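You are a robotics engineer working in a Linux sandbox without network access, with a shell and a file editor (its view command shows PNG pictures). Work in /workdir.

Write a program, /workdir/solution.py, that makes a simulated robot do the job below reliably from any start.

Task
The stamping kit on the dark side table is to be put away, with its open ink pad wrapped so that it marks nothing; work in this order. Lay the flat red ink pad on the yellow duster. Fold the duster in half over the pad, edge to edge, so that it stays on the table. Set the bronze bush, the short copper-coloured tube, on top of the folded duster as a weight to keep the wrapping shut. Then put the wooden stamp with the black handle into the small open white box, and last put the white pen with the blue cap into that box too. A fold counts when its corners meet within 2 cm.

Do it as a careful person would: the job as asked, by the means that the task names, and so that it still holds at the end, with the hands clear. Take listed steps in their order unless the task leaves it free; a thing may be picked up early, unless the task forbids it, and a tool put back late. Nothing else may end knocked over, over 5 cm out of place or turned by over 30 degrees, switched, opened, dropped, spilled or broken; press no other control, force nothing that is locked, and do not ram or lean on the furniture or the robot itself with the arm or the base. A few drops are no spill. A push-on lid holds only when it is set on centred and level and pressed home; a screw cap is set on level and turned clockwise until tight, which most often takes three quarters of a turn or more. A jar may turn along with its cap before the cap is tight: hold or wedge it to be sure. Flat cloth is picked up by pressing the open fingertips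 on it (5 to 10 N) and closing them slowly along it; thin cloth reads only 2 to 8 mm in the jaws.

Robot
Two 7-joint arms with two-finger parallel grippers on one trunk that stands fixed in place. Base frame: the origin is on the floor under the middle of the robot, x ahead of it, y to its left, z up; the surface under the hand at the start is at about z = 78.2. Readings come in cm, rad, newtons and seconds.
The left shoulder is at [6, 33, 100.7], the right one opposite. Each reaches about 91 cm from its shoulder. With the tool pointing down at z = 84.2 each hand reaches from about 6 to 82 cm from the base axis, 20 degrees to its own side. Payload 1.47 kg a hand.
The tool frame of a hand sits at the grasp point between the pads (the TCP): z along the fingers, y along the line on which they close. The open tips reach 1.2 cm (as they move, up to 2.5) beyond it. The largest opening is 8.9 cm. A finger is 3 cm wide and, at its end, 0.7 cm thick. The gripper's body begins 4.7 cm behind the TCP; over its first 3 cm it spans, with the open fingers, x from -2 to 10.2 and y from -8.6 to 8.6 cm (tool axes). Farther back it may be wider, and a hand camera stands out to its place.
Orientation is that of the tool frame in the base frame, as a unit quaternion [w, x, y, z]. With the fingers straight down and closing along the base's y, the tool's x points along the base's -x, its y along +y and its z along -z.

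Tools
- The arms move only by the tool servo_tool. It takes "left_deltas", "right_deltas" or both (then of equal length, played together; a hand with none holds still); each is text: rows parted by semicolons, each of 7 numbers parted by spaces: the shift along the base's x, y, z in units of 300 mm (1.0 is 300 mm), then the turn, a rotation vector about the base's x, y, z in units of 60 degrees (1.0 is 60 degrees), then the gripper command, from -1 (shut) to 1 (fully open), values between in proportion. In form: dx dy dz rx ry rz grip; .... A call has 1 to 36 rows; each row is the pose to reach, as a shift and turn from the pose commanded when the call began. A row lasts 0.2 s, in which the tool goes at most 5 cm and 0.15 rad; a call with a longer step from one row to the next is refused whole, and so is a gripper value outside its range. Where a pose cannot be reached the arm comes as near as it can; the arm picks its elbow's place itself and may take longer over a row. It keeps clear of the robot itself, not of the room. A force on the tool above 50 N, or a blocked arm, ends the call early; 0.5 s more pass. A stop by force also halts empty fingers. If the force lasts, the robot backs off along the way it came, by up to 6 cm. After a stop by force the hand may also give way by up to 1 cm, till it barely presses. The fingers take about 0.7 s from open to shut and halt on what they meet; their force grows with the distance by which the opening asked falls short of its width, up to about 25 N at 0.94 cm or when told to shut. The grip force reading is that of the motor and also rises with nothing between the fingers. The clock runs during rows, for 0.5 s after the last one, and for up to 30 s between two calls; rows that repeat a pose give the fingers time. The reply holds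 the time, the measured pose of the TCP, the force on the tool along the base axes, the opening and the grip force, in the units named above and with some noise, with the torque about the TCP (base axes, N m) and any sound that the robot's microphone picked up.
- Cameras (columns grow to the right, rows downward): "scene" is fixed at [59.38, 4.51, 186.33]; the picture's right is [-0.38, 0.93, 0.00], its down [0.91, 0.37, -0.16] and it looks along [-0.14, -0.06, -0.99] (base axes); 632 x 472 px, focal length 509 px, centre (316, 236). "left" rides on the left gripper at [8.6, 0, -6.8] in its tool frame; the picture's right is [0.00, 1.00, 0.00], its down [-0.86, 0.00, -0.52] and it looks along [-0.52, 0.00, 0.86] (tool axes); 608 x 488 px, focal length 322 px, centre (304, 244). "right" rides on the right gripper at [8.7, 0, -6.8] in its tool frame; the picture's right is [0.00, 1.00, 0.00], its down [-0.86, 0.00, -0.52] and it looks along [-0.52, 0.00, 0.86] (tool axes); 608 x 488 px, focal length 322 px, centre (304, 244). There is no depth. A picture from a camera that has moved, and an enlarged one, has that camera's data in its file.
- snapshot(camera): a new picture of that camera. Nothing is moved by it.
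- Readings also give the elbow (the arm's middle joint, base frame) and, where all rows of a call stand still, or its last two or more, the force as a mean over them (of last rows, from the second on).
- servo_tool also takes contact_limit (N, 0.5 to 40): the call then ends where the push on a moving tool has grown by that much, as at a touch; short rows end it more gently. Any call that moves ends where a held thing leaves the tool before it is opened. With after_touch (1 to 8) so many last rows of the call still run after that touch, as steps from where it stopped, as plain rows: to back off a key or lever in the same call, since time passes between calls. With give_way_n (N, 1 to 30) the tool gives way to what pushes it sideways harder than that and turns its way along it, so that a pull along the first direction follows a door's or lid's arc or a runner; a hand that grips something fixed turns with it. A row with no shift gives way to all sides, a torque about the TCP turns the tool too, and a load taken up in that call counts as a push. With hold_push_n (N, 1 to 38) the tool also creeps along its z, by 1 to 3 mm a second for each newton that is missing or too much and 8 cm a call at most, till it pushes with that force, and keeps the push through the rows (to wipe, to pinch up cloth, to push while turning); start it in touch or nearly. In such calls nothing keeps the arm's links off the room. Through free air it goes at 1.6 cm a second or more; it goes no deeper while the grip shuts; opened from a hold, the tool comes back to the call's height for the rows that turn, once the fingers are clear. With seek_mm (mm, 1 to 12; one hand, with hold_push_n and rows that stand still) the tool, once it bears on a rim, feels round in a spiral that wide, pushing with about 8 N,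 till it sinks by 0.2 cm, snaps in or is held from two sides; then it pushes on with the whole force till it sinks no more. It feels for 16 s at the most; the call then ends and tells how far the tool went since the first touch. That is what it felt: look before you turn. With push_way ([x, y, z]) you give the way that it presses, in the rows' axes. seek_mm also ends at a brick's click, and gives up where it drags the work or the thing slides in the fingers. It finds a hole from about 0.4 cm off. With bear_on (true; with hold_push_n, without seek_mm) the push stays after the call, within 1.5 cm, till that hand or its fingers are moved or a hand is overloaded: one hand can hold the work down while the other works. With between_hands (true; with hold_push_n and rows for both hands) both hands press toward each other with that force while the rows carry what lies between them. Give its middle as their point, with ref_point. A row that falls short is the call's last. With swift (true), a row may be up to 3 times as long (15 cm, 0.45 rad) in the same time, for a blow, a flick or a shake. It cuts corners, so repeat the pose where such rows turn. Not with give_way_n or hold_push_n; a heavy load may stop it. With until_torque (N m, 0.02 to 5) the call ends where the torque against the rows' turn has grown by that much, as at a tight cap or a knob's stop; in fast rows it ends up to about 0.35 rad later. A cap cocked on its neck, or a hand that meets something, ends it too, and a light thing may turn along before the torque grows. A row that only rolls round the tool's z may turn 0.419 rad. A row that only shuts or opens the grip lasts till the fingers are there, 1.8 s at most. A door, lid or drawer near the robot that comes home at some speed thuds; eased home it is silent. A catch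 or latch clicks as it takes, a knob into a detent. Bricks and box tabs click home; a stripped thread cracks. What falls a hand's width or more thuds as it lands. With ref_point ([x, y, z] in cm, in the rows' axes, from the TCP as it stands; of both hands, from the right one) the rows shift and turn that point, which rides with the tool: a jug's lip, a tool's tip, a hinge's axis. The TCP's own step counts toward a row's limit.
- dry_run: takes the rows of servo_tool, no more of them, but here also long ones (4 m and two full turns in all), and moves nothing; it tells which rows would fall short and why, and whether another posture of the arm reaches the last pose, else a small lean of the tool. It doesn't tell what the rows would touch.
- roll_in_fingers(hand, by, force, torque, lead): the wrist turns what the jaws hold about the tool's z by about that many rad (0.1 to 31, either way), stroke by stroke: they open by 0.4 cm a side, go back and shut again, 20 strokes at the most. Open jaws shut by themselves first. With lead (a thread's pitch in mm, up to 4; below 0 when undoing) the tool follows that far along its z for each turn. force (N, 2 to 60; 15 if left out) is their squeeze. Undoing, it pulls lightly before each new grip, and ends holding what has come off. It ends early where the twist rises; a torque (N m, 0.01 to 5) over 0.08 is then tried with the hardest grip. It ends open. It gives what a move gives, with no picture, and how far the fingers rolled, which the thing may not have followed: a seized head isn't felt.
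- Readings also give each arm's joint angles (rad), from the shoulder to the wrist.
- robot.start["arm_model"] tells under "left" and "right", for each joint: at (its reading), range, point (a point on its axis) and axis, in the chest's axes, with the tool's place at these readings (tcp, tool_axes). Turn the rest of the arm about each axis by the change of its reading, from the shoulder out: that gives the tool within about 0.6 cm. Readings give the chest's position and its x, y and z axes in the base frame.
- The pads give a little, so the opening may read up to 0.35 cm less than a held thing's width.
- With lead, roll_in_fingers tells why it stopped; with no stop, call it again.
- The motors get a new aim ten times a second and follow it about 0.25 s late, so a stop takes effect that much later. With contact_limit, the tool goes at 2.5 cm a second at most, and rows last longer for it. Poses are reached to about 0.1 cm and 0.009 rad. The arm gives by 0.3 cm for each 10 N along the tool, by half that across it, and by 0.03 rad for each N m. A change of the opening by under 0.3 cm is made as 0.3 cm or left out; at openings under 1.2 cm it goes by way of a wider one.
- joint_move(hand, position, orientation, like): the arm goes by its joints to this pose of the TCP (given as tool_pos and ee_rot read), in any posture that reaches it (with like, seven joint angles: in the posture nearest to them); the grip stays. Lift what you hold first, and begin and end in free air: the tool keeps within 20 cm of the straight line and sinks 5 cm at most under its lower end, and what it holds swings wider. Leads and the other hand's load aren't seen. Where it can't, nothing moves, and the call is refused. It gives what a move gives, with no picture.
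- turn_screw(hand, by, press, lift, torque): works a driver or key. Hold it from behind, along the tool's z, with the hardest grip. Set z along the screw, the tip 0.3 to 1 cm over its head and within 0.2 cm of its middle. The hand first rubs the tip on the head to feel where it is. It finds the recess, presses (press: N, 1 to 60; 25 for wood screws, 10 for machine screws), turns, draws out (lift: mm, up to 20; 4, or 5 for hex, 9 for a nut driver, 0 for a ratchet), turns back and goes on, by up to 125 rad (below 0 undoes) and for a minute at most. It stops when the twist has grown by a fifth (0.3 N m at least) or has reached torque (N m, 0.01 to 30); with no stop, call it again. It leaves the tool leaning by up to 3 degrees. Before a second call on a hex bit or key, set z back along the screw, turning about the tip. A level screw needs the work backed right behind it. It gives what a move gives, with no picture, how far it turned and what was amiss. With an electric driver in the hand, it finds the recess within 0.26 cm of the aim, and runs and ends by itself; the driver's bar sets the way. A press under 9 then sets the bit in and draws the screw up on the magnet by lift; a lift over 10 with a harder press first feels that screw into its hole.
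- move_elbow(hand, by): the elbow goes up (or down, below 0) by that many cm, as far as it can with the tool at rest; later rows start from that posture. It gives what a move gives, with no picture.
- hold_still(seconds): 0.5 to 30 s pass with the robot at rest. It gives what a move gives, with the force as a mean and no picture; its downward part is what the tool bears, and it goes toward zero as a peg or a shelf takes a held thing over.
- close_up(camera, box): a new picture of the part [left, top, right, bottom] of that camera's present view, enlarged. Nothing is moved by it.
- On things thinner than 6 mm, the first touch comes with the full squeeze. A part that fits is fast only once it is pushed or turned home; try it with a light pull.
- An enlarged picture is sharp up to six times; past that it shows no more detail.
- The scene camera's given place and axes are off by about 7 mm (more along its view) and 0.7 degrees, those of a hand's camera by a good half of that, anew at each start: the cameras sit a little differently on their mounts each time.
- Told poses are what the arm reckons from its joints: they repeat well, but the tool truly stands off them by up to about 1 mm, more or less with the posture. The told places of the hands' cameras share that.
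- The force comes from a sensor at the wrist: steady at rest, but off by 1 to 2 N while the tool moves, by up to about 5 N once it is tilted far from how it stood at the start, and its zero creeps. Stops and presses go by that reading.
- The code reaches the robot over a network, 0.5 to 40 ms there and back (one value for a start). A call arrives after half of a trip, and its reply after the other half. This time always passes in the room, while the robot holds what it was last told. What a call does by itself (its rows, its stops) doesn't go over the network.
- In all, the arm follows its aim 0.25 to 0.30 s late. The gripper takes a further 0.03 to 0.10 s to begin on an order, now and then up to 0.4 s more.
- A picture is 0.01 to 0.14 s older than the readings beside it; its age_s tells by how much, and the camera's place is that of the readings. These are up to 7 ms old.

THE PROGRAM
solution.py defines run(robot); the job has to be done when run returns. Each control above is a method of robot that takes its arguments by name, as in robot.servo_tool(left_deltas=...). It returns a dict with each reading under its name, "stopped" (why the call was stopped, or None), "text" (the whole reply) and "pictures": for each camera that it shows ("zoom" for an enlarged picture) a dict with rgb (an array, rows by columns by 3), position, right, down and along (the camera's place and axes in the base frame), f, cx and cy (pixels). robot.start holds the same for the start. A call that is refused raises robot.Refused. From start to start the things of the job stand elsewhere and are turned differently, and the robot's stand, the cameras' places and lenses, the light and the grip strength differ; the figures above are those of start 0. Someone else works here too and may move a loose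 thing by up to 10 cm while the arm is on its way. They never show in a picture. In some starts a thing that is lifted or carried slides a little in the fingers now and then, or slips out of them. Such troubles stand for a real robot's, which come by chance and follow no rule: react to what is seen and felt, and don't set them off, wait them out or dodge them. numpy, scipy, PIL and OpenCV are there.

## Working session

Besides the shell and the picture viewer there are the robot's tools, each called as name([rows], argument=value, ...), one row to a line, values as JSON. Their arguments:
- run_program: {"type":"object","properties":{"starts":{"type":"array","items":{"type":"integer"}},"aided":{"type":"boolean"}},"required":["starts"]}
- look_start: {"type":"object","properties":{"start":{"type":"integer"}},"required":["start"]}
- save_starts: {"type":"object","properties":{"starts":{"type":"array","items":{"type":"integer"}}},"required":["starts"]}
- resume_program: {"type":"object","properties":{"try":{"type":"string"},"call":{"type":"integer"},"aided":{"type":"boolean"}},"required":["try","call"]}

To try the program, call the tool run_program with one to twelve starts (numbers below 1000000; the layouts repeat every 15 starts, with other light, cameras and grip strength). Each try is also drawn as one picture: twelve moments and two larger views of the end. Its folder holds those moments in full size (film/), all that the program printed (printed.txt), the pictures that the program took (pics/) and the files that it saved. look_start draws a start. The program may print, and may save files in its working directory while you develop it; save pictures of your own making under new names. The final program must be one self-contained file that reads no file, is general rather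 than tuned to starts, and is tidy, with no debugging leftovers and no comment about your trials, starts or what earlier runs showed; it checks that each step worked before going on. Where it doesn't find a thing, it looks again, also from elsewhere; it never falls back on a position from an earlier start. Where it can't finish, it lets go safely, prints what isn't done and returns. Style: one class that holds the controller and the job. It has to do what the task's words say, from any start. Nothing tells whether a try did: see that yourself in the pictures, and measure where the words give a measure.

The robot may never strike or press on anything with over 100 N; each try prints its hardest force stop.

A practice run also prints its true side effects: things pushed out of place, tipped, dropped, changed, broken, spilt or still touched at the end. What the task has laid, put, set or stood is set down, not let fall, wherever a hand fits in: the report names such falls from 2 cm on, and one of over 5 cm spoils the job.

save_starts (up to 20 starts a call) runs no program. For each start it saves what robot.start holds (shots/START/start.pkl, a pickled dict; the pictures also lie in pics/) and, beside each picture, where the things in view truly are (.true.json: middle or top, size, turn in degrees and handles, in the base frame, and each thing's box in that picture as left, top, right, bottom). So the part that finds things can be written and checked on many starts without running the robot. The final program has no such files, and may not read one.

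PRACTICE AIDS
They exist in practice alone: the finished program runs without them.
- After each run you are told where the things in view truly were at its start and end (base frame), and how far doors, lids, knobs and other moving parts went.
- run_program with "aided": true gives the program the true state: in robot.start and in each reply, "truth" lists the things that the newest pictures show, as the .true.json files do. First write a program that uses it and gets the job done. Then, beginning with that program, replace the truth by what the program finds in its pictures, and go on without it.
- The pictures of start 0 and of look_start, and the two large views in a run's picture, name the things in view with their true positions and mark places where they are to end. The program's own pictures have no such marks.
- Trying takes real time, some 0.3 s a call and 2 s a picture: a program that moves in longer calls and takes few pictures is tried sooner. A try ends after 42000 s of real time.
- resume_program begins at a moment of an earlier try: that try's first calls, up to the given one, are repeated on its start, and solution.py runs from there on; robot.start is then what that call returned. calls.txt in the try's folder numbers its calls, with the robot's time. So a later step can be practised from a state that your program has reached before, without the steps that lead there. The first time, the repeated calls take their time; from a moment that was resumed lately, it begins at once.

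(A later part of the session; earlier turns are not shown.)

```bash
cd /workdir; cat src/f_job.py; cat dev/wrap.py; cat dev/build.sh; cat dev/sum.sh
```

```text
    # ------------------------------------------------------------------------ handling things

    def holds_load(self, tolerance):
        return abs(self.opening(self.load.hand) - self.load.hold.width) < tolerance

    def pick_up(self, load):
        """Grips a thing, after making sure twice that it is still where it was seen."""
        name, hand, width = load.name, load.hand, load.hold.width
        self.travel({hand: self.hover(load.origin)}, width + TAKE_HOLD)
        self.confirm_place(self.look(hand), name, 1.5)
        pose = load.origin = self.pose_of(hand, self.places[name] @ np.linalg.inv(load.grip))
        self.descend({hand: [self.hover(pose), raised(pose, 4)]})
        self.feel(hand, pose)
        self.confirm_pose(hand, pose)
        self.confirm_place(self.look(hand), name, 1.0)
        self.play({hand: [pose] * 4}, np.linspace(width + 0.6, max(0, width - 1.5), 4))
        grip = np.linalg.inv(self.tool(hand)) @ self.places[name]
        load.grip = shift(y=-out_of(grip, load.hold.point)[1]) @ grip     # the jaws centre it
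        self.load = load
        if not self.holds_load(0.35):
            self.load = None
            raise RuntimeError(f"the fingers missed the {name}")

    def confirm_place(self, view, name, tolerance):
        expected = self.places[name]
        if (not self.find(view, name)
                or self.displacement(name, expected, self.places[name]) > tolerance):
            raise RuntimeError(f"the {name} is no longer where it was")

    def carry(self, pose):
        """Takes the load to just above a pose, keeping it low."""
        route = self.safest_route(pose)
        last_leg = self.in_steps(route[-2:], 2.0)
        way = self.skimming([route[0], *self.in_steps(route[:-1], 2.0), *last_leg])
        self.follow({self.load.hand: way}, len(last_leg), CAREFUL)

    def without_load(self, view):
        parts = [points for points, _ in THINGS[self.load.name].parts]
        self.hide(view, self.tool(self.load.hand) @ self.load.grip, parts)
        return view

    def look_around_load(self):
        """Updates the other things' places, and gives the names of those that were seen."""
        view = self.without_load(self.look_at_table())
        return [name for name in self.in_sight() if name != self.load.name and self.find(view, name)]

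    def look_over_target(self):
        """Makes sure that the load is still held, and that the box is still under it."""
        if not self.holds_load(0.7):
            raise RuntimeError(f"the {self.load.name} has slipped")
        over_box = self.in_box((self.tool(self.load.hand) @ self.load.grip)[:3, 3])
        seen = self.look_around_load()
        if over_box and not (self.find(self.without_load(self.look(self.load.hand)), "box")
                             or "box" in seen):
            raise RuntimeError("the box is no longer where it was")

    def aim(self, targets):
        """The hand's pose for the best of the targets, as the load is held now."""
        _, pose = self.best_target(self.load, targets)
        if pose is None:
            raise RuntimeError(f"the {self.load.name} can't be put down as it is held")
        return pose

    def put_down(self, targets):
        """Carries the load over the best target, looks at both again, and sets it down."""
        hand, name = self.load.hand, self.load.name
        self.look_around_load()
        self.carry(self.aim(targets()))
        for _ in range(3):
            self.look_over_target()
            before, held = self.pose(hand), self.tool(hand) @ self.load.grip
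            pose = self.aim([(penalty + 0.5 * self.displacement(name, held, target), target)
                             for penalty, target in targets()])
            self.carry(pose)
            if np.linalg.norm((pose - before)[:2]) < 2.5:
                break
        self.feel(hand, raised(pose, -0.25))
        held = self.tool(hand) @ self.load.grip
        if self.pose(hand)[2] > pose[2] + 1.6 and not (name == "pen" and self.boxed(name, held)):
            self.shunned.append(pose)
            raise RuntimeError(f"the {name} met something on its way down")
        self.places[name] = self.settled(name, held, self.floor_under(name, held))
        self.let_go()

    def let_go(self):
        hand, self.load = self.load.hand, None
        self.set_jaws(hand, min(WIDE_OPEN, self.opening(hand) + LET_GO))
        self.move({hand: [raised(self.pose(hand), 3), self.hover(self.pose(hand))]}, CAREFUL)

    def transfer(self, name, targets):
        """Puts a thing on one of its targets, or on the way there if no firm grip will do."""
        options = targets()
        load = self.plan_grasp(name, options)
        if load is None and options:
            halfway = (self.places[name][:3, 3] + options[0][1][:3, 3]) / 2
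            options = self.free_spots(name, self.duster.points, halfway)
            load, targets = self.plan_grasp(name, options, np.inf), lambda: options
        if load is None:
            raise RuntimeError(f"no hand can get at the {name}")
        self.pick_up(load)
        self.put_down(targets)

    def free_hands(self):
        """After a mishap: puts back what is still held, and lifts the opened hands clear."""
        if self.load and self.opening(self.load.hand) > self.asked_opening[self.load.hand] + 0.4:
            hand, origin = self.load.hand, self.load.origin
            try:
                self.carry(origin)
            except RuntimeError:
                origin = raised(self.pose(hand), origin[2] - self.pose(hand)[2])
            self.load = None
            self.feel(hand, origin)
        self.load = None
        for hand in HANDS:
            if self.pose(hand)[2] < self.top + HOVER - 1:
                self.set_jaws(hand, min(WIDE_OPEN, self.opening(hand) + LET_GO))
                self.move({hand: [self.hover(self.pose(hand))]}, CAREFUL)

    # -------------------------------------------------------------------- handling the duster

    def slide_duster(self, by):
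        """Draws the duster along with two fingertips on its leading part."""
        spot = self.duster.frame[:3, 3] + unit(by) * (self.duster.depths.mean() / 2 - 2.5)
        obstacles, options = self.skyline(self.places), []
        for hand, yaw in product(HANDS, heading(by) + np.array([0, 0.4, -0.4, np.pi])):
            frame = shift(*spot) @ turn(z=yaw) @ FINGERS_DOWN @ shift(z=-tip_length(7) - CLOTH)
            start = self.pose_of(hand, frame)
            options.append((sum(self.cost(hand, pose, 7, obstacles, HOVER - 2)
                                for pose in (start, start + np.r_[by, 0, 0, 0])), hand, start))
        cost, hand, start = min(options, key=lambda option: option[0])
        if cost == np.inf:
            raise RuntimeError("no hand can draw the duster nearer")
        self.travel({hand: self.hover(start)}, 7)
        self.descend({hand: [raised(start, 3.5)]})
        self.feel(hand, raised(start, -0.5))
        self.confirm_pose(hand, start)
        start = self.pose(hand)
        self.move({hand: [start] * 3 + [start + np.r_[by, 0, 0, 0]]}, 0.6, hold_push_n=4)
        self.move({hand: [raised(self.pose(hand), 3)]}, 1.0)

    def pinch_corners(self, pinches):
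        """Presses the inner fingers on the cloth, and scoops its edge up with the outer ones."""
        outward = self.along_fold(PINCH_OPENING / 2)
        self.descend({hand: [self.hover(pose + outward), raised(pose + outward, 2)]
                      for hand, pose in pinches.items()})
        for hand, pose in pinches.items():
            self.feel(hand, raised(pose + outward, -0.6))
            self.confirm_pose(hand, pose + outward)
        shut = np.r_[0, 0, np.linspace(0, 1, 7), 1, 1]
        self.play({hand: self.pose(hand) - np.outer(shut, outward) for hand in pinches},
                  PINCH_OPENING * (1 - shut), hold_push_n=6)

    def holds_cloth(self):
        return all(self.opening(hand) > 0.08 for hand in HANDS)

    def release_cloth(self, side):
        """Opens both hands toward one side only, away from the pad, and lifts them."""
        outward = self.along_fold(side * RELEASE_OPENING / 2)
        parts = np.array([0.6, 1, 1, 1])
        self.play({hand: self.pose(hand) + np.outer(parts, outward) for hand in HANDS},
                  RELEASE_OPENING * parts)
        self.move({hand: [raised(self.pose(hand), 4)] for hand in HANDS}, 1.0)

    def corners_seen(self, end, expected):
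        """The duster's corners at one end, as the hands see them; the pad must not have moved."""
        corners = []
        for hand, place in zip(HANDS, expected):
            view = self.look(hand)
            points, _ = self.patch_of(view, "yellow", 0.12)
            corners.append(self.corner_of(points, self.duster.frame, end, hand)
                           if len(points) else np.inf)
            if np.linalg.norm(corners[-1] - place) > 2.5:
                raise RuntimeError("the duster is no longer where it was")
        self.confirm_place(view, "pad", 2.5)
        return corners

    def fold_ways(self, far, near):
        return dict(zip(HANDS, map(self.fold_way, HANDS, far, near)))

    def fold_duster(self):
        """Takes both far corners over the pad and lays them on the near ones."""
        if self.duster.depths.min() < 0.85 * self.duster.widths.max():
            raise RuntimeError("the duster lies neither flat nor folded in half")
        far, near = self.duster.corners.swapaxes(0, 1)
        self.travel({hand: self.hover(way[5]) for hand, way in self.fold_ways(far, near).items()},
                    PINCH_OPENING)
        far = self.corners_seen(FAR, far)
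        ways = self.fold_ways(far, near)
        self.pinch_corners({hand: way[0] for hand, way in ways.items()})
        if not self.holds_cloth():
            self.release_cloth(FAR)
            self.bite = min(self.bite + 0.25, PINCH_OPENING - 0.2)
            raise RuntimeError("the fingers missed the duster's edge")
        try:
            self.play({hand: way[1:13] for hand, way in ways.items()})
            ways = self.fold_ways(far, self.corners_seen(NEAR, near))
            if not self.holds_cloth():
                raise RuntimeError("the duster slipped out of the fingers")
            self.play({hand: way[13:] for hand, way in ways.items()})
        except RuntimeError:
            row = np.linalg.norm(ways["left"] - self.pose("left"), axis=1).argmin()
            self.play({hand: way[row::-1] for hand, way in ways.items()})
            self.release_cloth(FAR)
            raise
        self.release_cloth(NEAR)

    # ------------------------------------------------------------------------------- the job

    def doubled(self):
        return self.duster.depths.max() < 0.6 * self.duster.widths.max()

    def pad_laid(self):
        pad = np.linalg.inv(self.duster.frame) @ self.places["pad"]
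        return (abs(pad[0, 3] + PAD_FROM_MIDDLE) < 0.6 and abs(pad[1, 3]) < 1.5
                and abs(pad[0, 0]) < 0.1)

    def weighted(self):
        bush = np.linalg.inv(self.duster.frame) @ self.places["bush"]
        return abs(bush[2, 2]) > 0.9 and np.linalg.norm(bush[:2, 3]) < 2

    def wrapped(self):
        half = self.duster.widths.mean() / 2
        return (not self.ink_shows and self.duster.depths.max() < half + 0.5
                and np.ptp(self.duster.widths) < 2.5)

    def goals_left(self):
        reached = [self.pad_laid() if not self.doubled() else True, self.wrapped(),
                   self.doubled() and self.weighted(),
                   *(self.boxed(name, self.places[name]) for name in FOR_THE_BOX)]
        return [goal for goal, done in zip(GOALS, reached) if not done]

    def next_step(self):
        """The title and the action of what is to be done now."""
        if not self.doubled():
            site = self.plan_site()
            if site.in_way:
                name = site.in_way[0]
                spots = partial(self.free_spots, name, site.cloth, self.places[name][:3, 3])
                return f"move the {name} aside", partial(self.transfer, name, spots)
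            if site.shift.any():
                return "draw the duster clear", partial(self.slide_duster, site.shift)
        actions = (partial(self.transfer, "pad", self.pad_targets), self.fold_duster,
                   partial(self.transfer, "bush", self.bush_targets),
                   partial(self.transfer, "stamp", self.stamp_targets),
                   partial(self.transfer, "pen", self.pen_targets))
        return self.undone[0], actions[GOALS.index(self.undone[0])]

    def run(self):
        """Looks, does the first thing that is still to be done, and looks again."""
        tries, mishaps = Counter(), 0
        while mishaps < MOST_MISHAPS:
            title = "see what is to be done"
            try:
                self.free_hands()
                if self.duster is None:
                    self.get_bearings()
                self.survey()
                self.undone = self.goals_left()
                if not self.undone:
                    print("The job is done.")
                    return
                title, action = self.next_step()
                tries[title] += 1
                if tries[title] > MOST_TRIES:
                    break
                action()
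            except (RuntimeError, self.robot.Refused) as mishap:
                print(f"Trying to {title}: {mishap}")
                mishaps += 1
        with suppress(RuntimeError, self.robot.Refused):
            self.free_hands()
        print("Not done:", "; ".join(self.undone))


def run(robot):
    StampKitJob(robot).run()


# ---- development logging (never part of the final file)
import builtins, time, pickle, traceback
np.set_printoptions(precision=2, suppress=True, linewidth=200)
def print(*a): builtins.print(*a, file=open('log.txt', 'a'))
TN = {'pad': 'red ink pad', 'bush': 'bronze bush', 'stamp': 'paid stamp', 'pen': 'ballpoint pen', 'box': 'small white box'}
class Spy:
    def __init__(s, r):
        s.r = r; s.start = r.start; s.Refused = r.Refused; s.truth = {}; s.n = 0; s.note(r.start); s.pics = []; s.job = None
    def note(s, rep):
        for t in rep.get('truth') or []: s.truth[t['name']] = t
    def __getattr__(s, k):
        def f(**kw):
            rep = getattr(s.r, k)(**kw); s.note(rep); s.n += 1; J = s.job
            if k in ('snapshot', 'close_up'):
                p = dict(list(rep['pictures'].values())[0]); p['rgb'] = cv2.imencode('.png', p['rgb'])[1]
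                pickle.dump(dict(n=s.n, cam=kw['camera'], pic=p, truth=dict(s.truth), job={a: ({x: y for x, y in b.items() if x not in ('pictures', 'truth')} if a == 'state' else b) for a, b in vars(J).items() if a not in ('robot', 'load')} | {'load': J.load and SimpleNamespace(**{**vars(J.load), 'hold': SimpleNamespace(**J.load.hold._asdict())})}), open('data.pkl', 'ab'))
            elif k == 'servo_tool':
                for h in HANDS:
                    if h + '_deltas' in kw: print('      .', s.n, rep['time_s'], h[0], np.array(rep[h + '_tool_pos']) - [0, 0, J.top], 'w', rep[h + '_grip_width'], 'F', rep[h + '_contact_force'], 'el', rep[h + '_elbow'], 'q7', rep[h + '_joint angles'][6], (rep['stopped'] or '')[-40:])
            return rep
        return f
class Dev(StampKitJob):
    def err(s, n, F):
        t = s.robot.truth.get(TN[n])
        if not t: return ''
        c = out_of(F, (s.points_of(n).min(0) + s.points_of(n).max(0)) / 2)
        return f"err {c - t['centre']} {0 if n == 'bush' else (np.degrees(heading(F[:3, 0])) - t['yaw'] + (90 if n == 'box' else 0) + 90) % 180 - 90:.0f} tilt {t.get('tilt')}{' TIPPED' if abs(F[2, 2]) < .7 else ''}"
    def refine(s, v, n, F):
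        r = super().refine(v, n, F)
        if not getattr(s, 'quiet', 0) and (v.camera != 'scene' or r[0] < .6): print('    refine', s.robot.n, v.camera, n, f'{r[0]:.2f}', s.err(n, r[1]))
        return r
    def search(s, v, n, *a):
        s.quiet = 1; r = super().search(v, n, *a); s.quiet = 0
        print('    search', s.robot.n, v.camera, n, f'{r[0]:.2f}', s.err(n, r[1])); return r
    def cloth(s, tag):
        d = s.robot.truth.get('yellow duster')
        if d:
            C = np.array(d['own_corners']); print('  CLOTH', tag, 'L', C[0] - C[1], 'R', C[3] - C[2], 'gap %.2f %.2f' % (np.linalg.norm(C[0] - C[1]), np.linalg.norm(C[3] - C[2])), 'top', round(d['top_z'] - s.top, 1))
    def find_duster(s, v):
        r = super().find_duster(v); d = s.duster
        if r: print('  duster', d.frame[:2, 3], 'depths', d.depths, 'widths', d.widths, 'area', round(d.area)); s.cloth('seen')
        return r
    def corners_seen(s, end, e):
        r = super().corners_seen(end, e); d = s.robot.truth.get('yellow duster')
        if d:
            C = np.array(d['own_corners'])[[0, 3] if end == 1 else [1, 2]]
            print('  corner', end, 'before', *(e - C)[:, :2], 'now', *(r - C)[:, :2])
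        return r
    def get_bearings(s):
        super().get_bearings(); t = s.robot.truth.get('side table top')
        if t:
            D = np.linalg.inv(shift(*t['top']) @ turn(z=np.radians(t['yaw'] + 180))) @ s.table
            print('TOP err %.2f' % (s.top - t['top'][2]), D[:2, 3] - s.table_half, D[:2, 3] + s.table_half)
    def next_step(s):
        t = time.process_time(); r = super().next_step(); print('STEP', s.robot.n, s.state['time_s'], r and r[0], 'cpu %.1f' % (time.process_time() - t)); return r
    def plan_grasp(s, n, *T):
        t = time.process_time(); r = super().plan_grasp(n, *T); print('  grasp', n, r and (r.hand, r.origin, tuple(r.hold)), 'cpu %.1f' % (time.process_time() - t)); return r
    def let_go(s):
        t = s.robot.truth.get(TN[s.load.name], {}); print('  let go', s.load.name, s.pose(s.load.hand), 'foot', round(t.get('foot_top_z', [0])[0] - s.top, 2), 'tilt', t.get('tilt')); super().let_go()
    def slide_duster(s, by):
        print('  slide', by); super().slide_duster(by)
def run(robot):
    spy = Spy(robot); spy.job = Dev(spy)
    try: spy.job.run()
    except Exception: print(traceback.format_exc())
#!/bin/bash
# build.sh [dev [extra.py]] : final file, or with the logging wrapper
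cd /workdir; cat src/[a-f]_*.py > /tmp/core.py
if [ "$1" = dev ]; then cat /tmp/core.py dev/wrap.py $2 > solution.py; else cp /tmp/core.py solution.py; fi
python3 -m py_compile solution.py && wc -l solution.py
#!/bin/bash
# sum.sh NNN : short account of a run's tries
for d in /workdir/runs/$1_*; do echo "== $(basename $d) $(grep CLOTH $d/log.txt | tail -1 | cut -c13-)"; grep -E "STEP|Trying|Not done|job is|let go pen|Error|Trace|DROP" $d/log.txt | sed -E 's/STEP ([0-9]+) [0-9.]+ (.*) cpu.*/\1 \2/; s/ the / /g; s/ (on|over|into) (duster|pad|box)//; s/let go pen.*foot/foot/; s/; commanded.*//' | tr -s ' ' | paste -sd'|' | cut -c1-1100; done
```

```bash
cd /workdir; dev/build.sh dev; cat dev/tpos.py; ls -la /tmp/pos.pkl; time timeout 560 python3 -u dev/tpos.py stamp,bush 0 | tail -30
```

```text
1379 solution.py
# scores at the true places (/tmp/pos.pkl from comp.py), and best false score with the thing painted out
from rec import *
import core,collections,time
from multiprocessing import Pool
cv2.setNumThreads(1)
P=pickle.load(open('/tmp/pos.pkl','rb')); names=sys.argv[1].split(','); every=int(sys.argv[2]); core.KNOB=len(sys.argv)>3
def f(k):
    d,n,F=P[k]; J,v=load(d); key=(n,d['cam']=='scene',round(J.floor_under(n,F),1)); sc,G=J.refine(v,n,F); neg=None
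    if every and k%every==0:
        t=time.time(); s2,G2=J.search(v,n,J.table[:3,3],J.table_half+8); t=time.time()-t
        J.hide(v,F,[J.points_of(n)*[1.15,1.15,1]]); fs,FF=J.search(v,n,J.table[:3,3],J.table_half+8); neg=(fs,FF,s2,G2,t)
    return key,k,sc,np.linalg.norm(G[:2,3]-d['truth'][N[n]]['centre'][:2]),neg
R=collections.defaultdict(list)
with Pool(2) as p:
    for r in p.map(f,[k for k in range(len(P)) if P[k][1] in names],1): R[r[0]].append(r[1:])
bad=[]
for key in sorted(R):
    A=R[key]; ng=[a for a in A if a[3]]
    print(key,len(A),'true',np.percentile([a[1] for a in A],[0,10,50,100]),'err %.2f'%max(a[2] for a in A),'false',*[f"{a[3][0]:.2f}{'T'*int(a[3][1][2,2]<.7)}{'!'*int(np.linalg.norm(a[3][3][:3,3]-P[a[0]][2][:3,3])>1)}" for a in ng],'t %.1f'%np.mean([a[3][4] for a in ng] or 0))
    bad+=[(a[3][0],a[0],a[3][1]) for a in ng]
ims=[];lab=[]
for fs,k,FF in sorted(bad,key=lambda b:-b[0])[:12]:
    d,n,F=P[k]; J,v=load(d); v.rgb=v.rgb.copy(); draw(J,v,v.rgb,n,FF,(0,255,0)); ims.append(crop(J,v,FF[:3,3],12)); lab.append(f'{n} {fs:.2f} #{k}')
if ims: mont(ims,4,'/tmp/m.png',1,lab)
-rw-r--r-- 1 agent agent 102504224 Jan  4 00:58 /tmp/pos.pklmultiprocessing.pool.RemoteTraceback: 
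"""
Traceback (most recent call last):
  File "/workdir/dev/tpos.py", line 8, in f
    d,n,F=P[k]; J,v=load(d); key=(n,d['cam']=='scene',round(J.floor_under(n,F),1)); sc,G=J.refine(v,n,F); neg=None
                                                                                         ~~~~~~~~^^^^^^^
  File "/tmp/core.py", line 577, in refine
    score, frame = self.match(view, name, frame, span, step, turns)[0]
                   ~~~~~~~~~~^^^^^^^^^^^^^^^^^^^^^^^^^^^^^^^^^^^^^^
  File "/tmp/core.py", line 543, in match
    parts, anchor = parts[-1:], out_of(frame, KNOB.mean(0))
                                              ^^^^^^^^^
AttributeError: 'bool' object has no attribute 'mean'
"""

The above exception was the direct cause of the following exception:

Traceback (most recent call last):
  File "/workdir/dev/tpos.py", line 15, in <module>
    for r in p.map(f,[k for k in range(len(P)) if P[k][1] in names],1): R[r[0]].append(r[1:])
             ~~~~~^^^^^^^^^^^^^^^^^^^^^^^^^^^^^^^^^^^^^^^^^^^^^^^^^^^^
AttributeError: 'bool' object has no attribute 'mean'

real	0m6.394s
user	0m11.079s
sys	0m0.702s
```

```bash
cd /workdir; sed -i 's/; core.KNOB=len(sys.argv)>3//' dev/tpos.py; time timeout 560 python3 -u dev/tpos.py stamp,bush 0 | tail -30
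```

```text
('bush', False, 0.0) 29 true [0.62 0.74 0.8  0.83] err 0.24 false t 0.0
('bush', False, 1.6) 13 true [0.58 0.58 0.68 0.74] err 0.36 false t 0.0
('bush', True, 0.0) 12 true [0.77 0.77 0.79 0.85] err 0.32 false t 0.0
('bush', True, 1.6) 12 true [0.62 0.63 0.66 0.71] err 0.09 false t 0.0
('stamp', False, 0.0) 30 true [0.49 0.52 0.59 0.73] err 0.27 false t 0.0
('stamp', False, 0.4) 22 true [0.45 0.51 0.62 0.78] err 0.68 false t 0.0
('stamp', True, 0.0) 12 true [0.57 0.59 0.66 0.74] err 0.28 false t 0.0
('stamp', True, 0.4) 10 true [0.55 0.56 0.62 0.71] err 0.43 false t 0.0
real	0m6.513s
user	0m11.701s
sys	0m0.650s
```

run_program(starts=[3,4,5,8,11,25,6,9], aided=true)

```text
start 3: the program ran to its end; ended at 353 s after 156 calls; force stops 0; side effects: ballpoint pen was let fall 3 cm into its place; picture: runs/013_start3/film.png
truly, at the start (base frame, cm): red ink pad middle [36.8, 25.0, 77.6], turned -169.0 degrees; yellow duster middle [61.5, -5.1, 77.1], its own corners [[71.7, 7.1, 77.1], [50.0, 5.4, 77.1], [51.6, -16.6, 77.1], [73.4, -14.8, 77.1]], 100% lying open; side table top top [58.7, -5.2, 77.0], turned -174.0 degrees; bronze bush middle [47.2, -29.6, 78.5], turned -77.0 degrees; paid stamp middle [40.7, -17.3, 80.9], turned -124.0 degrees; small white box middle [67.4, -26.5, 80.5], turned 59.0 degrees; ballpoint pen middle [36.8, 4.3, 77.4], turned -169.0 degrees; picking list middle [67.0, 20.8, 77.0], its own corners [[55.2, 25.9, 77.0], [58.3, 11.4, 77.0], [78.8, 15.8, 77.0], [75.7, 30.3, 77.0]], 100% lying open
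truly, at the end (base frame, cm): red ink pad middle [55.0, -3.9, 77.7], turned -85.0 degrees; yellow duster middle [54.2, -4.2, 77.5], its own corners [[49.0, 6.6, 78.0], [49.0, 6.7, 77.1], [50.5, -15.1, 77.1], [50.6, -14.7, 78.0]], 49% lying open; side table top top [58.7, -5.2, 77.0], turned -174.0 degrees; bronze bush middle [54.8, -4.1, 80.0], turned -42.0 degrees; paid stamp middle [64.3, -23.3, 81.3], turned -119.0 degrees; small white box middle [67.5, -26.5, 80.5], turned 59.0 degrees; ballpoint pen middle [67.7, -27.6, 77.8], turned -178.0 degrees
truly, parts that move: microwave door turns from 0 (shut) to 100 (open) degrees: 0 at the start, 0 to 0 on the way, 0 at the end

start 4: the program ran to its end; ended at 305 s after 128 calls; force stops 0; side effects: none; picture: runs/013_start4/film.png
truly, at the start (base frame, cm): red ink pad middle [36.2, 31.9, 78.5], turned 24.0 degrees; yellow duster middle [60.3, 5.3, 78.0], its own corners [[70.5, 17.6, 78.0], [48.8, 15.7, 78.0], [50.6, -6.2, 78.0], [72.3, -4.3, 78.0]], 100% lying open; side table top top [57.5, 5.3, 77.9], turned -174.0 degrees; bronze bush middle [54.0, -28.6, 79.4], turned 27.0 degrees; paid stamp middle [61.7, -24.0, 81.8], turned 63.0 degrees; small white box middle [73.7, -11.9, 81.4], turned 88.0 degrees; ballpoint pen middle [44.8, 24.4, 78.3], turned 11.0 degrees; picking list middle [65.7, 31.3, 77.9], its own corners [[53.8, 36.3, 77.9], [57.0, 21.8, 77.9], [77.5, 26.3, 77.9], [74.3, 40.8, 77.9]], 100% lying open
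truly, at the end (base frame, cm): red ink pad middle [50.8, 6.7, 78.6], turned -86.0 degrees; yellow duster middle [50.2, 6.1, 78.4], its own corners [[45.1, 16.8, 78.9], [44.7, 16.9, 78.0], [46.6, -5.0, 78.0], [46.6, -4.4, 78.8]], 50% lying open; side table top top [57.5, 5.3, 77.9], turned -174.0 degrees; bronze bush middle [50.9, 6.5, 80.9], turned -60.0 degrees; paid stamp middle [68.4, -13.7, 82.2], turned 86.0 degrees; small white box middle [73.7, -11.9, 81.4], turned 88.0 degrees; ballpoint pen middle [73.8, -10.7, 78.7], turned -23.0 degrees
truly, parts that move: microwave door turns from 0 (shut) to 100 (open) degrees: 0 at the start, 0 to 0 on the way, 0 at the end

start 5: the program ran to its end; ended at 314 s after 132 calls; force stops 0; side effects: none; picture: runs/013_start5/film.png
truly, at the start (base frame, cm): red ink pad middle [46.1, 16.7, 79.1], turned 7.0 degrees; yellow duster middle [57.1, -7.3, 78.5], its own corners [[68.4, 4.0, 78.5], [46.6, 4.1, 78.5], [46.3, -17.9, 78.5], [68.1, -18.1, 78.6]], 100% lying open; side table top top [54.3, -7.1, 78.4], turned -179.0 degrees; bronze bush middle [42.4, -40.3, 79.9], turned -120.0 degrees; paid stamp middle [39.2, -28.6, 82.3], turned -136.0 degrees; small white box middle [62.4, -38.8, 81.9], turned -49.0 degrees; ballpoint pen middle [34.7, -10.2, 78.9], turned 64.0 degrees; picking list middle [64.9, 18.0, 78.5], its own corners [[53.6, 24.1, 78.5], [55.4, 9.4, 78.5], [76.2, 12.0, 78.5], [74.4, 26.7, 78.5]], 100% lying open
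truly, at the end (base frame, cm): red ink pad middle [52.1, -7.1, 79.2], turned -91.0 degrees; yellow duster middle [51.4, -7.2, 79.0], its own corners [[47.2, 3.9, 79.5], [47.1, 4.1, 78.5], [46.7, -17.9, 78.5], [46.8, -17.4, 79.4]], 50% lying open; side table top top [54.3, -7.1, 78.4], turned -179.0 degrees; bronze bush middle [51.9, -7.1, 81.4], turned 175.0 degrees; paid stamp middle [66.6, -36.9, 82.7], turned -48.0 degrees; small white box middle [62.4, -38.8, 81.9], turned -49.0 degrees; ballpoint pen middle [60.8, -37.1, 79.3], turned 61.0 degrees
truly, parts that move: microwave door turns from 0 (shut) to 100 (open) degrees: 0 at the start, 0 to 0 on the way, 0 at the end

start 8: the program ran to its end; ended at 278 s after 120 calls; force stops 0; side effects: none; picture: runs/013_start8/film.png
truly, at the start (base frame, cm): red ink pad middle [26.1, 14.7, 78.6], turned 176.0 degrees; yellow duster middle [49.7, -11.1, 78.0], its own corners [[61.3, -0.1, 78.1], [39.5, 0.6, 78.1], [38.6, -21.4, 78.1], [60.4, -22.1, 78.1]], 100% lying open; side table top top [46.9, -10.9, 78.0], turned 180.0 degrees; bronze bush middle [33.7, -5.4, 79.5], turned 86.0 degrees; paid stamp middle [47.5, -27.7, 81.9], turned -2.0 degrees; small white box middle [46.3, -43.5, 81.5], turned -49.0 degrees; ballpoint pen middle [41.1, 10.3, 78.4], turned 123.0 degrees; picking list middle [58.1, 14.0, 78.0], its own corners [[47.0, 20.4, 78.0], [48.4, 5.6, 78.0], [69.3, 7.7, 78.0], [67.9, 22.4, 78.0]], 100% lying open; office light switch middle [68.3, 41.9, 115.5], turned to 50.0 degrees (shut 0.0, open 50.0)
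truly, at the end (base frame, cm): red ink pad middle [44.8, -10.6, 78.7], turned 88.0 degrees; yellow duster middle [43.9, -10.9, 78.5], its own corners [[39.9, 0.3, 79.0], [39.9, 0.5, 78.1], [39.1, -21.4, 78.1], [39.3, -21.0, 79.0]], 50% lying open; side table top top [46.9, -10.9, 78.0], turned 180.0 degrees; bronze bush middle [44.6, -10.8, 81.0], turned 52.0 degrees; paid stamp middle [50.4, -41.2, 82.3], turned -50.0 degrees; small white box middle [46.3, -43.5, 81.5], turned -49.0 degrees; ballpoint pen middle [45.3, -42.3, 78.8], turned -119.0 degrees; office light switch middle [68.3, 41.9, 115.5], turned to 50.0 degrees (shut 0.0, open 50.0)
truly, parts that move: office light switch turns from 0 (shut) to 50 (open) degrees: 50 at the start, 50 to 50 on the way, 50 at the end; microwave door turns from 0 (shut) to 100 (open) degrees: 0 at the start, 0 to 0 on the way, 0 at the end

start 11: the program ran to its end; ended at 454 s after 197 calls; force stops 0; side effects: none; picture: runs/013_start11/film.png
truly, at the start (base frame, cm): red ink pad middle [35.4, 23.6, 77.7], turned 27.0 degrees; yellow duster middle [56.7, -6.0, 77.2], its own corners [[68.1, 5.2, 77.2], [46.3, 5.5, 77.2], [45.8, -16.5, 77.2], [67.6, -16.9, 77.2]], 100% lying open; side table top top [53.9, -5.8, 77.1], turned -180.0 degrees; bronze bush middle [42.1, -15.1, 78.6], turned 171.0 degrees; paid stamp middle [38.4, -31.8, 81.0], turned -92.0 degrees; small white box middle [66.1, -32.0, 80.6], turned 82.0 degrees; ballpoint pen middle [36.7, 1.7, 77.5], turned -22.0 degrees; microwave flex middle [76.5, -43.2, 94.2]; picking list middle [64.7, 19.3, 77.1], its own corners [[53.5, 25.4, 77.1], [55.1, 10.7, 77.1], [76.0, 13.1, 77.1], [74.3, 27.8, 77.1]], 100% lying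 open
truly, at the end (base frame, cm): red ink pad middle [50.2, -5.5, 77.8], turned 89.0 degrees; yellow duster middle [49.4, -5.7, 77.6], its own corners [[45.5, 5.6, 78.1], [45.3, 5.6, 77.2], [44.6, -16.4, 77.2], [44.5, -15.8, 78.2]], 49% lying open; side table top top [53.9, -5.8, 77.1], turned -180.0 degrees; bronze bush middle [50.4, -5.8, 80.1], turned 133.0 degrees; paid stamp middle [63.0, -32.9, 81.4], turned -84.0 degrees; small white box middle [67.3, -32.4, 80.6], turned 85.0 degrees; ballpoint pen middle [68.1, -31.5, 77.9], turned 141.0 degrees
truly, parts that move: microwave door turns from 0 (shut) to 100 (open) degrees: 0 at the start, 0 to 0 on the way, 0 at the end

start 25: the program ran to its end; ended at 445 s after 177 calls; force stops 0; side effects: none; picture: runs/013_start25/film.png
truly, at the start (base frame, cm): red ink pad middle [51.7, 25.5, 79.1], turned -101.0 degrees; yellow duster middle [71.7, -4.8, 78.5], its own corners [[84.1, 5.3, 78.5], [62.4, 7.7, 78.6], [59.8, -14.2, 78.5], [81.5, -16.6, 78.6]], 100% lying open; side table top top [68.9, -4.3, 78.4], turned 175.0 degrees; bronze bush middle [58.0, -23.7, 79.9], turned -162.0 degrees; paid stamp middle [48.1, -35.4, 82.3], turned 169.0 degrees; small white box middle [79.8, -34.2, 81.9], turned -2.0 degrees; ballpoint pen middle [52.4, -5.1, 78.9], turned -117.0 degrees
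truly, at the end (base frame, cm): red ink pad middle [53.6, -0.9, 79.2], turned 82.0 degrees; yellow duster middle [52.8, -1.2, 79.0], its own corners [[49.5, 10.4, 79.5], [49.7, 10.6, 78.5], [47.1, -11.2, 78.5], [47.3, -10.9, 79.4]], 49% lying open; side table top top [68.9, -4.3, 78.4], turned 175.0 degrees; bronze bush middle [53.4, -1.3, 81.4], turned -139.0 degrees; paid stamp middle [82.1, -28.5, 82.7], turned 177.0 degrees; small white box middle [79.8, -34.2, 81.9], turned -2.0 degrees; ballpoint pen middle [79.6, -34.0, 79.3], turned -61.0 degrees
truly, parts that move: microwave door turns from 0 (shut) to 100 (open) degrees: 0 at the start, 0 to 0 on the way, 0 at the end

start 6: the program ran to its end; ended at 336 s after 146 calls; force stops 0; side effects: ballpoint pen was let fall 3 cm into its place; picture: runs/013_start6/film.png
truly, at the start (base frame, cm): red ink pad middle [27.9, 24.8, 79.3], turned -16.0 degrees; yellow duster middle [50.7, -6.5, 78.7], its own corners [[61.5, 5.2, 78.8], [39.7, 4.4, 78.8], [40.3, -17.6, 78.8], [62.1, -16.8, 78.8]], 100% lying open; side table top top [47.9, -6.5, 78.7], turned -177.0 degrees; bronze bush middle [28.0, -22.3, 80.2], turned 84.0 degrees; paid stamp middle [33.5, -30.2, 82.6], turned 89.0 degrees; small white box middle [49.1, -37.2, 82.2], turned 152.0 degrees; ballpoint pen middle [31.1, -14.3, 79.1], turned -26.0 degrees; picking list middle [57.4, 19.1, 78.7], its own corners [[45.8, 24.7, 78.7], [48.2, 10.1, 78.7], [68.9, 13.5, 78.7], [66.5, 28.1, 78.7]], 100% lying open
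truly, at the end (base frame, cm): red ink pad middle [45.7, -6.5, 79.4], turned -87.0 degrees; yellow duster middle [44.9, -6.8, 79.2], its own corners [[40.0, 4.1, 79.7], [40.1, 4.4, 78.8], [40.7, -17.5, 78.8], [40.9, -17.3, 79.7]], 50% lying open; side table top top [47.9, -6.5, 78.7], turned -177.0 degrees; bronze bush middle [45.4, -6.9, 81.6], turned -8.0 degrees; paid stamp middle [50.3, -32.9, 83.0], turned -25.0 degrees; small white box middle [49.1, -37.2, 82.2], turned 152.0 degrees; ballpoint pen middle [49.8, -38.7, 79.5], turned 30.0 degrees
truly, parts that move: microwave door turns from 0 (shut) to 100 (open) degrees: 0 at the start, 0 to 0 on the way, 0 at the end

start 9: the program ran to its end; ended at 346 s after 155 calls; force stops 0; side effects: none; picture: runs/013_start9/film.png
truly, at the start (base frame, cm): red ink pad middle [28.4, 19.7, 79.2], turned -86.0 degrees; yellow duster middle [52.4, -3.8, 78.6], its own corners [[62.9, 8.2, 78.6], [41.2, 7.0, 78.6], [42.3, -15.0, 78.6], [64.1, -13.8, 78.6]], 100% lying open; side table top top [49.6, -3.8, 78.5], turned -175.0 degrees; bronze bush middle [36.7, -16.7, 80.0], turned 164.0 degrees; paid stamp middle [33.1, -37.7, 82.4], turned -35.0 degrees; small white box middle [52.6, -27.1, 82.0], turned 70.0 degrees; ballpoint pen middle [28.9, 3.4, 79.0], turned 35.0 degrees; picking list middle [58.6, 22.0, 78.5], its own corners [[46.9, 27.3, 78.6], [49.6, 12.8, 78.5], [70.2, 16.7, 78.5], [67.5, 31.2, 78.5]], 100% lying open
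truly, at the end (base frame, cm): red ink pad middle [46.1, -2.5, 79.3], turned 93.0 degrees; yellow duster middle [45.2, -2.6, 79.0], its own corners [[40.3, 8.2, 79.5], [40.2, 8.4, 78.6], [41.2, -13.5, 78.6], [41.3, -13.1, 79.5]], 49% lying open; side table top top [49.6, -3.8, 78.5], turned -175.0 degrees; bronze bush middle [46.0, -2.6, 81.5], turned 18.0 degrees; paid stamp middle [47.4, -26.5, 82.8], turned -106.0 degrees; small white box middle [52.6, -27.1, 82.0], turned 70.0 degrees; ballpoint pen middle [52.8, -26.4, 79.4], turned 130.0 degrees
truly, parts that move: microwave door turns from 0 (shut) to 100 (open) degrees: 0 at the start, 0 to 0 on the way, 0 at the end
```

```bash
cd /workdir; cp -r src src_013; dev/sum.sh 013; cat runs/013_start3/printed.txt | tail -5
```

```text
== 013_start11  L [0.2 0.  0.9] R [-0.1  0.6  1. ] gap 0.92 1.17 top 1.5
17 move bush aside|37 move pen aside| foot -0.07 tilt 1|56 draw duster clear|67 lay pad|Trying to lay pad: stopped in row 15 (left hand): held thing left tool|81 lay pad|100 fold duster|122 set bush|142 put stamp|Trying to put stamp: stopped in row 15 (right hand): held thing left tool|154 put stamp|174 put pen| foot 3.53 tilt 1|The job is done.
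== 013_start25  L [-0.2 -0.2  1. ] R [0.2 0.3 0.9] gap 1.04 0.97 top 1.5
15 move pen aside| foot -0.08 tilt 0|35 draw duster clear|46 lay pad|Trying to lay pad: stopped in row 21 (left hand): held thing left tool|60 lay pad|79 fold duster|101 set bush|121 put stamp|141 put pen|Trying to put pen: stopped in row 13 (right hand): held thing left tool|157 put pen| foot 2.42 tilt 36|The job is done.
== 013_start3  L [ 0.  -0.1  0.9] R [0.1 0.4 0.9] gap 0.91 0.99 top 1.5
16 draw duster clear|27 lay pad|Trying to lay pad: stopped in row 22 (left hand): held thing left tool|41 lay pad|60 fold duster|82 set bush|101 put stamp|123 put pen|Trying to put pen: pen is no longer where it was|134 put pen| foot 3.53 tilt 11|The job is done.
== 013_start4  L [ 0.4 -0.1  0.9] R [0.  0.6 0.8] gap 0.99 1.00 top 1.5
16 draw duster clear|27 lay pad|46 fold duster|68 set bush|88 put stamp|108 put pen| foot 1.42 tilt 27|The job is done.
== 013_start5  L [ 0.1 -0.2  1. ] R [0.1 0.5 0.9] gap 1.02 1.03 top 1.5
15 lay pad|Trying to lay pad: pad is no longer where it was|26 lay pad|45 fold duster|67 set bush|88 put stamp|112 put pen| foot 1.59 tilt 1|The job is done.
== 013_start6  L [-0.1 -0.3  0.9] R [0.2 0.2 0.9] gap 0.95 0.94 top 1.4
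15 lay pad|Trying to lay pad: stopped in row 6 (left hand): held thing left tool|29 lay pad|Trying to lay pad: stopped in row 16 (left hand): held thing left tool|43 lay pad|63 fold duster|85 set bush|105 put stamp|126 put pen| foot 3.43 tilt 8|The job is done.
== 013_start8  L [ 0.  -0.2  0.9] R [0.2 0.4 0.9] gap 0.92 1.00 top 1.4
16 lay pad|35 fold duster|57 set bush|77 put stamp|98 put pen| foot 2.49 tilt 2|The job is done.
== 013_start9  L [ 0.1 -0.2  0.9] R [0.1 0.4 0.9] gap 0.93 0.99 top 1.5
16 draw duster clear|27 lay pad|Trying to lay pad: pad is no longer where it was|38 lay pad|Trying to lay pad: stopped in row 12 (left hand): held thing left tool|52 lay pad|71 fold duster|93 set bush|113 put stamp|135 put pen| foot 1.05 tilt 11|The job is done.
```

View /workdir/runs/013_start3/film.png

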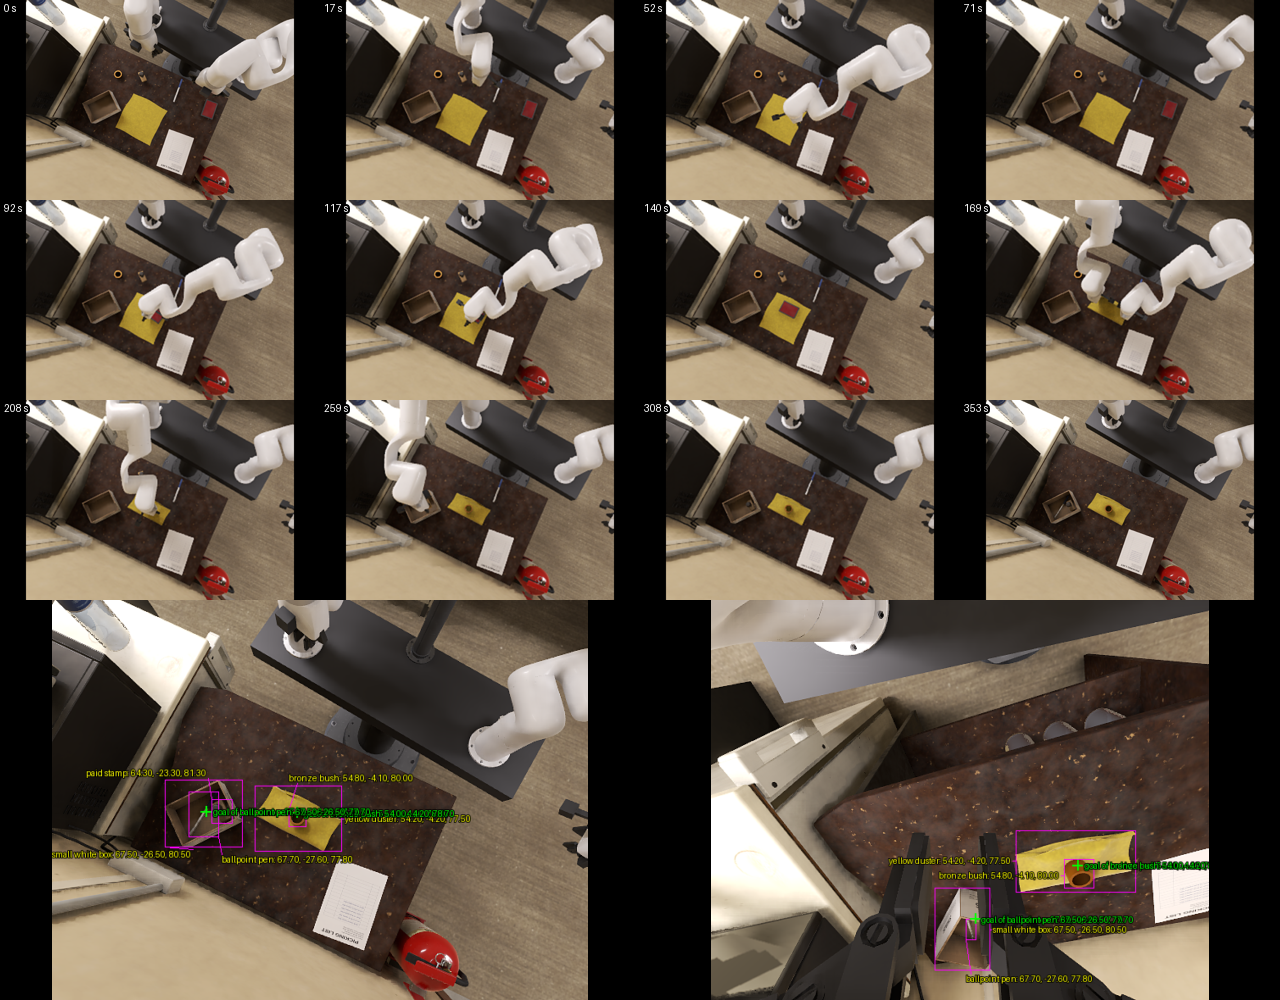

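```bash
cd /workdir; for s in 6 3; do echo == $s; awk '/STEP.*lay the pad/{f=1} /STEP.*fold/{f=0} f' runs/013_start$s/log.txt | grep -v -E "duster|CLOTH" | sed -E 's/ el \[.*q7 [-0-9.]+//' | cut -c1-170; done
```

```text
== 6
  grasp pad ('left', array([27.93, 24.77, 80.77,  2.86,  0.  ,  0.  ]), ((0, 0, 0.7), 7.0, 0.6, 1)) cpu 0.0
      . 16 51.6 l [27.95 24.77 12.95] w 8.56 F [0.0, 0.2, 0.0] 
      . 17 52.5 l [27.95 24.77 12.99] w 8.56 F [0.2, 0.2, 0.1] 
    refine 18 left pad 0.77 err [ 0.03 -0.03  0.12] -0 tilt 0
      . 19 56.5 l [27.87 24.82  6.09] w 8.56 F [0.0, 0.1, 0.2] 
      . 20 59.4 l [27.99 24.71  1.93] w 8.56 F [0.0, 0.1, 0.3] 
    refine 21 left pad 0.70 err [ 0.03 -0.03  0.12] -0 tilt 0
      . 22 61.2 l [27.93 24.8   2.01] w 7.0 F [0.3, -0.3, -0.1] 
      . 24 63.7 l [28.39 17.27  3.82] w 5.52 F [0.7, -0.1, 0.2] e commanded pose is now the measured one
      . 25 64.8 l [28.37 17.26  3.8 ] w 6.72 F [0.3, 0.0, 0.1] 
      . 26 66.4 l [28.37 17.32 13.02] w 6.72 F [-0.2, 0.0, 0.0] 
      . 27 70.3 l [28.98 51.02 27.22] w 6.72 F [0.0, -0.5, 0.1] 
      . 28 71.3 l [29.01 50.92 27.23] w 6.72 F [0.1, -0.4, -0.1] 
    search 29 scene pad 0.76 err [0.11 0.01 0.12] -0 tilt 0
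  grasp pad ('left', array([28.01, 22.77, 80.77,  2.91,  0.  ,  0.  ]), ((0, 0, 0.7), 7.0, 0.6, 1)) cpu 0.0
      . 30 77.5 l [28.03 22.78 13.  ] w 8.63 F [0.3, 0.0, 0.5] 
      . 31 78.4 l [28.02 22.79 13.  ] w 8.63 F [0.4, -0.2, 0.4] 
    refine 32 left pad 0.77 err [0.11 0.05 0.12] -1 tilt 0
      . 33 82.3 l [27.98 22.85  6.01] w 8.63 F [0.1, -0.2, 0.1] 
      . 34 85.3 l [28.01 22.83  1.97] w 8.63 F [0.1, 0.0, 0.4] 
    refine 35 left pad 0.68 err [0.11 0.05 0.12] -1 tilt 0
      . 36 87.2 l [28.02 22.85  2.01] w 7.0 F [-0.5, -0.1, 0.6] 
    refine 37 scene stamp 0.59 err [-0.05 -0.11  0.02] -0 tilt 0
      . 38 91.5 l [33.44 -0.48  3.85] w 5.45 F [-0.1, 0.1, 0.0] e commanded pose is now the measured one
      . 39 92.6 l [33.44 -0.47  3.85] w 6.64 F [0.1, -0.3, 0.0] 
      . 40 94.1 l [33.43 -0.45 12.96] w 6.64 F [0.2, -0.1, -0.2] 
      . 41 99.7 l [29.05 50.98 27.3 ] w 6.64 F [0.0, -0.3, 0.1] 
      . 42 100.6 l [28.97 50.93 27.18] w 6.64 F [0.3, -0.6, 0.0] 
    refine 43 scene pad -0.23 err [ 0.15 19.31  0.12] -40 tilt 0
    search 43 scene pad 0.75 err [0.11 0.01 0.12] 0 tilt 0
  grasp pad ('left', array([29.81,  3.31, 80.77,  0.63,  0.  ,  0.  ]), ((0, 0, 0.7), 7.0, 0.6, 1)) cpu 0.0
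      . 44 107.2 l [29.77  3.32 13.  ] w 8.56 F [0.1, -0.4, 0.4] 
      . 45 108.2 l [29.8   3.36 13.01] w 8.56 F [0.2, -0.3, 0.1] 
    refine 46 left pad 0.77 err [ 0.03 -0.07  0.12] 0 tilt 0
      . 47 112.1 l [29.76  3.29  6.03] w 8.56 F [0.1, -0.1, 0.3] 
      . 48 115.0 l [29.73  3.22  1.98] w 8.56 F [0.3, -0.6, 0.2] 
    refine 49 left pad 0.70 err [ 0.03 -0.07  0.12] -1 tilt 0
      . 50 117.0 l [29.75  3.2   2.01] w 7.0 F [0.1, 0.7, 2.0] 
      . 52 125.6 l [43.24 -5.11  3.85] w 7.0 F [0.1, -0.4, -1.0] 
      . 53 126.9 l [45.66 -6.42  3.79] w 7.0 F [0.1, -0.3, -1.2] 
      . 54 128.1 l [45.66 -6.42  3.79] w 7.0 F [0.3, -0.6, -1.1] 
      . 56 130.3 l [45.69 -6.41  3.83] w 7.0 F [0.4, -0.6, -1.0] 
      . 57 131.5 l [45.73 -6.44  3.76] w 7.0 F [0.3, -0.3, -1.0] 
      . 58 133.3 l [45.69 -6.44  2.1 ] w 7.0 F [0.3, -0.3, 0.3] row's line, as far along as the tool got
  let go pad [45.69 -6.44 80.87  4.76  0.01  0.  ] foot -0.07 tilt 0
      . 59 134.4 l [45.69 -6.44  2.1 ] w 8.24 F [0.1, -0.2, 0.1] 
      . 60 136.4 l [45.65 -6.44 13.04] w 8.24 F [0.3, -0.5, 0.3] 
      . 61 143.1 l [29.04 51.03 27.16] w 8.24 F [0.0, -0.5, 0.1] 
      . 62 144.0 l [28.95 51.   27.24] w 8.24 F [0.0, -0.3, 0.0] 
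== 3
  grasp pad ('left', array([36.77, 25.04, 79.07,  3.34,  0.  ,  0.  ]), ((0, 0, 0.7), 7.0, 0.6, 1)) cpu 0.0
      . 28 76.7 l [36.78 25.08 13.01] w 8.61 F [-0.2, 0.4, 0.2] 
      . 29 77.7 l [36.7  25.02 13.  ] w 8.61 F [-0.1, 0.1, 0.3] 
    refine 30 left pad 0.74 err [0.05 0.04 0.12] -1 tilt 0
      . 31 81.6 l [36.84 25.04  5.97] w 8.61 F [0.3, 0.3, 0.5] 
      . 32 84.4 l [36.89 25.04  2.  ] w 8.61 F [0.2, 0.1, 0.8] 
    refine 33 left pad 0.69 err [ 0.05 -0.04  0.12] 1 tilt 0
      . 34 86.6 l [36.88 25.05  2.03] w 6.99 F [-0.2, 0.3, 0.8] 
      . 36 92.0 l [54.62 -2.93  3.84] w 5.51 F [0.0, 0.3, 0.1] e commanded pose is now the measured one
      . 37 93.2 l [54.59 -2.94  3.82] w 6.73 F [0.5, 0.3, 0.5] 
      . 38 94.8 l [54.63 -2.9  13.03] w 6.73 F [0.4, 0.0, 0.0] 
      . 39 101.6 l [29.01 50.98 28.86] w 6.73 F [-0.2, 0.1, 0.4] 
      . 40 102.6 l [29.03 50.98 28.97] w 6.73 F [0.2, 0.0, 0.4] 
    refine 41 scene pad -0.22 err [-16.37  25.32  -0.08] -73 tilt 0
    search 41 scene pad 0.78 err [-0.03 -0.02  0.07] 1 tilt 0
  grasp pad ('left', array([55.27,  0.18, 79.22,  1.51,  0.  ,  0.  ]), ((0, 0, 0.7), 7.0, 0.6, 1)) cpu 0.0
      . 42 109.4 l [55.21  0.2  12.96] w 8.64 F [-0.1, 0.6, 0.1] 
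      . 43 110.4 l [55.22  0.19 13.11] w 8.64 F [0.1, 0.0, 0.4] 
    refine 44 left pad 0.79 err [-0.03 -0.1   0.07] 1 tilt 0
      . 45 114.3 l [55.29  0.06  6.11] w 8.64 F [0.2, -0.2, 0.6] 
      . 46 117.1 l [55.33  0.12  2.11] w 8.64 F [-0.1, 0.5, 0.5] 
    refine 47 left pad 0.69 err [-0.11 -0.1   0.07] 1 tilt 0
      . 48 119.1 l [55.24  0.08  2.14] w 6.99 F [0.5, 0.4, 0.8] 
      . 50 121.8 l [54.85 -3.89  3.84] w 6.99 F [0.3, 0.0, -0.6] 
      . 51 123.0 l [54.85 -3.88  3.8 ] w 6.99 F [0.4, 0.1, -0.5] 
    refine 52 scene pen 0.34 err [0.63 0.06 0.15] 1 tilt 0
    search 52 scene pen 0.36 err [2.49 0.48 0.15] 1 tilt 0
      . 53 129.2 l [54.9  -3.97  3.79] w 6.99 F [0.2, 0.2, -0.3] 
      . 54 130.4 l [54.77 -3.89  3.78] w 6.99 F [0.2, 0.1, -0.7] 
      . 55 132.0 l [54.83 -3.95  2.47] w 6.99 F [0.7, -0.1, 0.6] row's line, as far along as the tool got
  let go pad [54.83 -3.95 79.54  1.66  0.   -0.  ] foot 0.03 tilt 0
      . 56 133.2 l [54.83 -3.95  2.47] w 8.12 F [0.5, 0.0, 0.4] 
      . 57 135.2 l [54.84 -4.01 13.05] w 8.15 F [0.3, 0.3, 0.3] 
      . 58 139.6 l [28.96 51.06 28.91] w 8.15 F [0.0, 0.4, 0.5] 
      . 59 140.5 l [29.03 50.95 28.93] w 8.15 F [-0.1, 0.3, 0.6] 
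```

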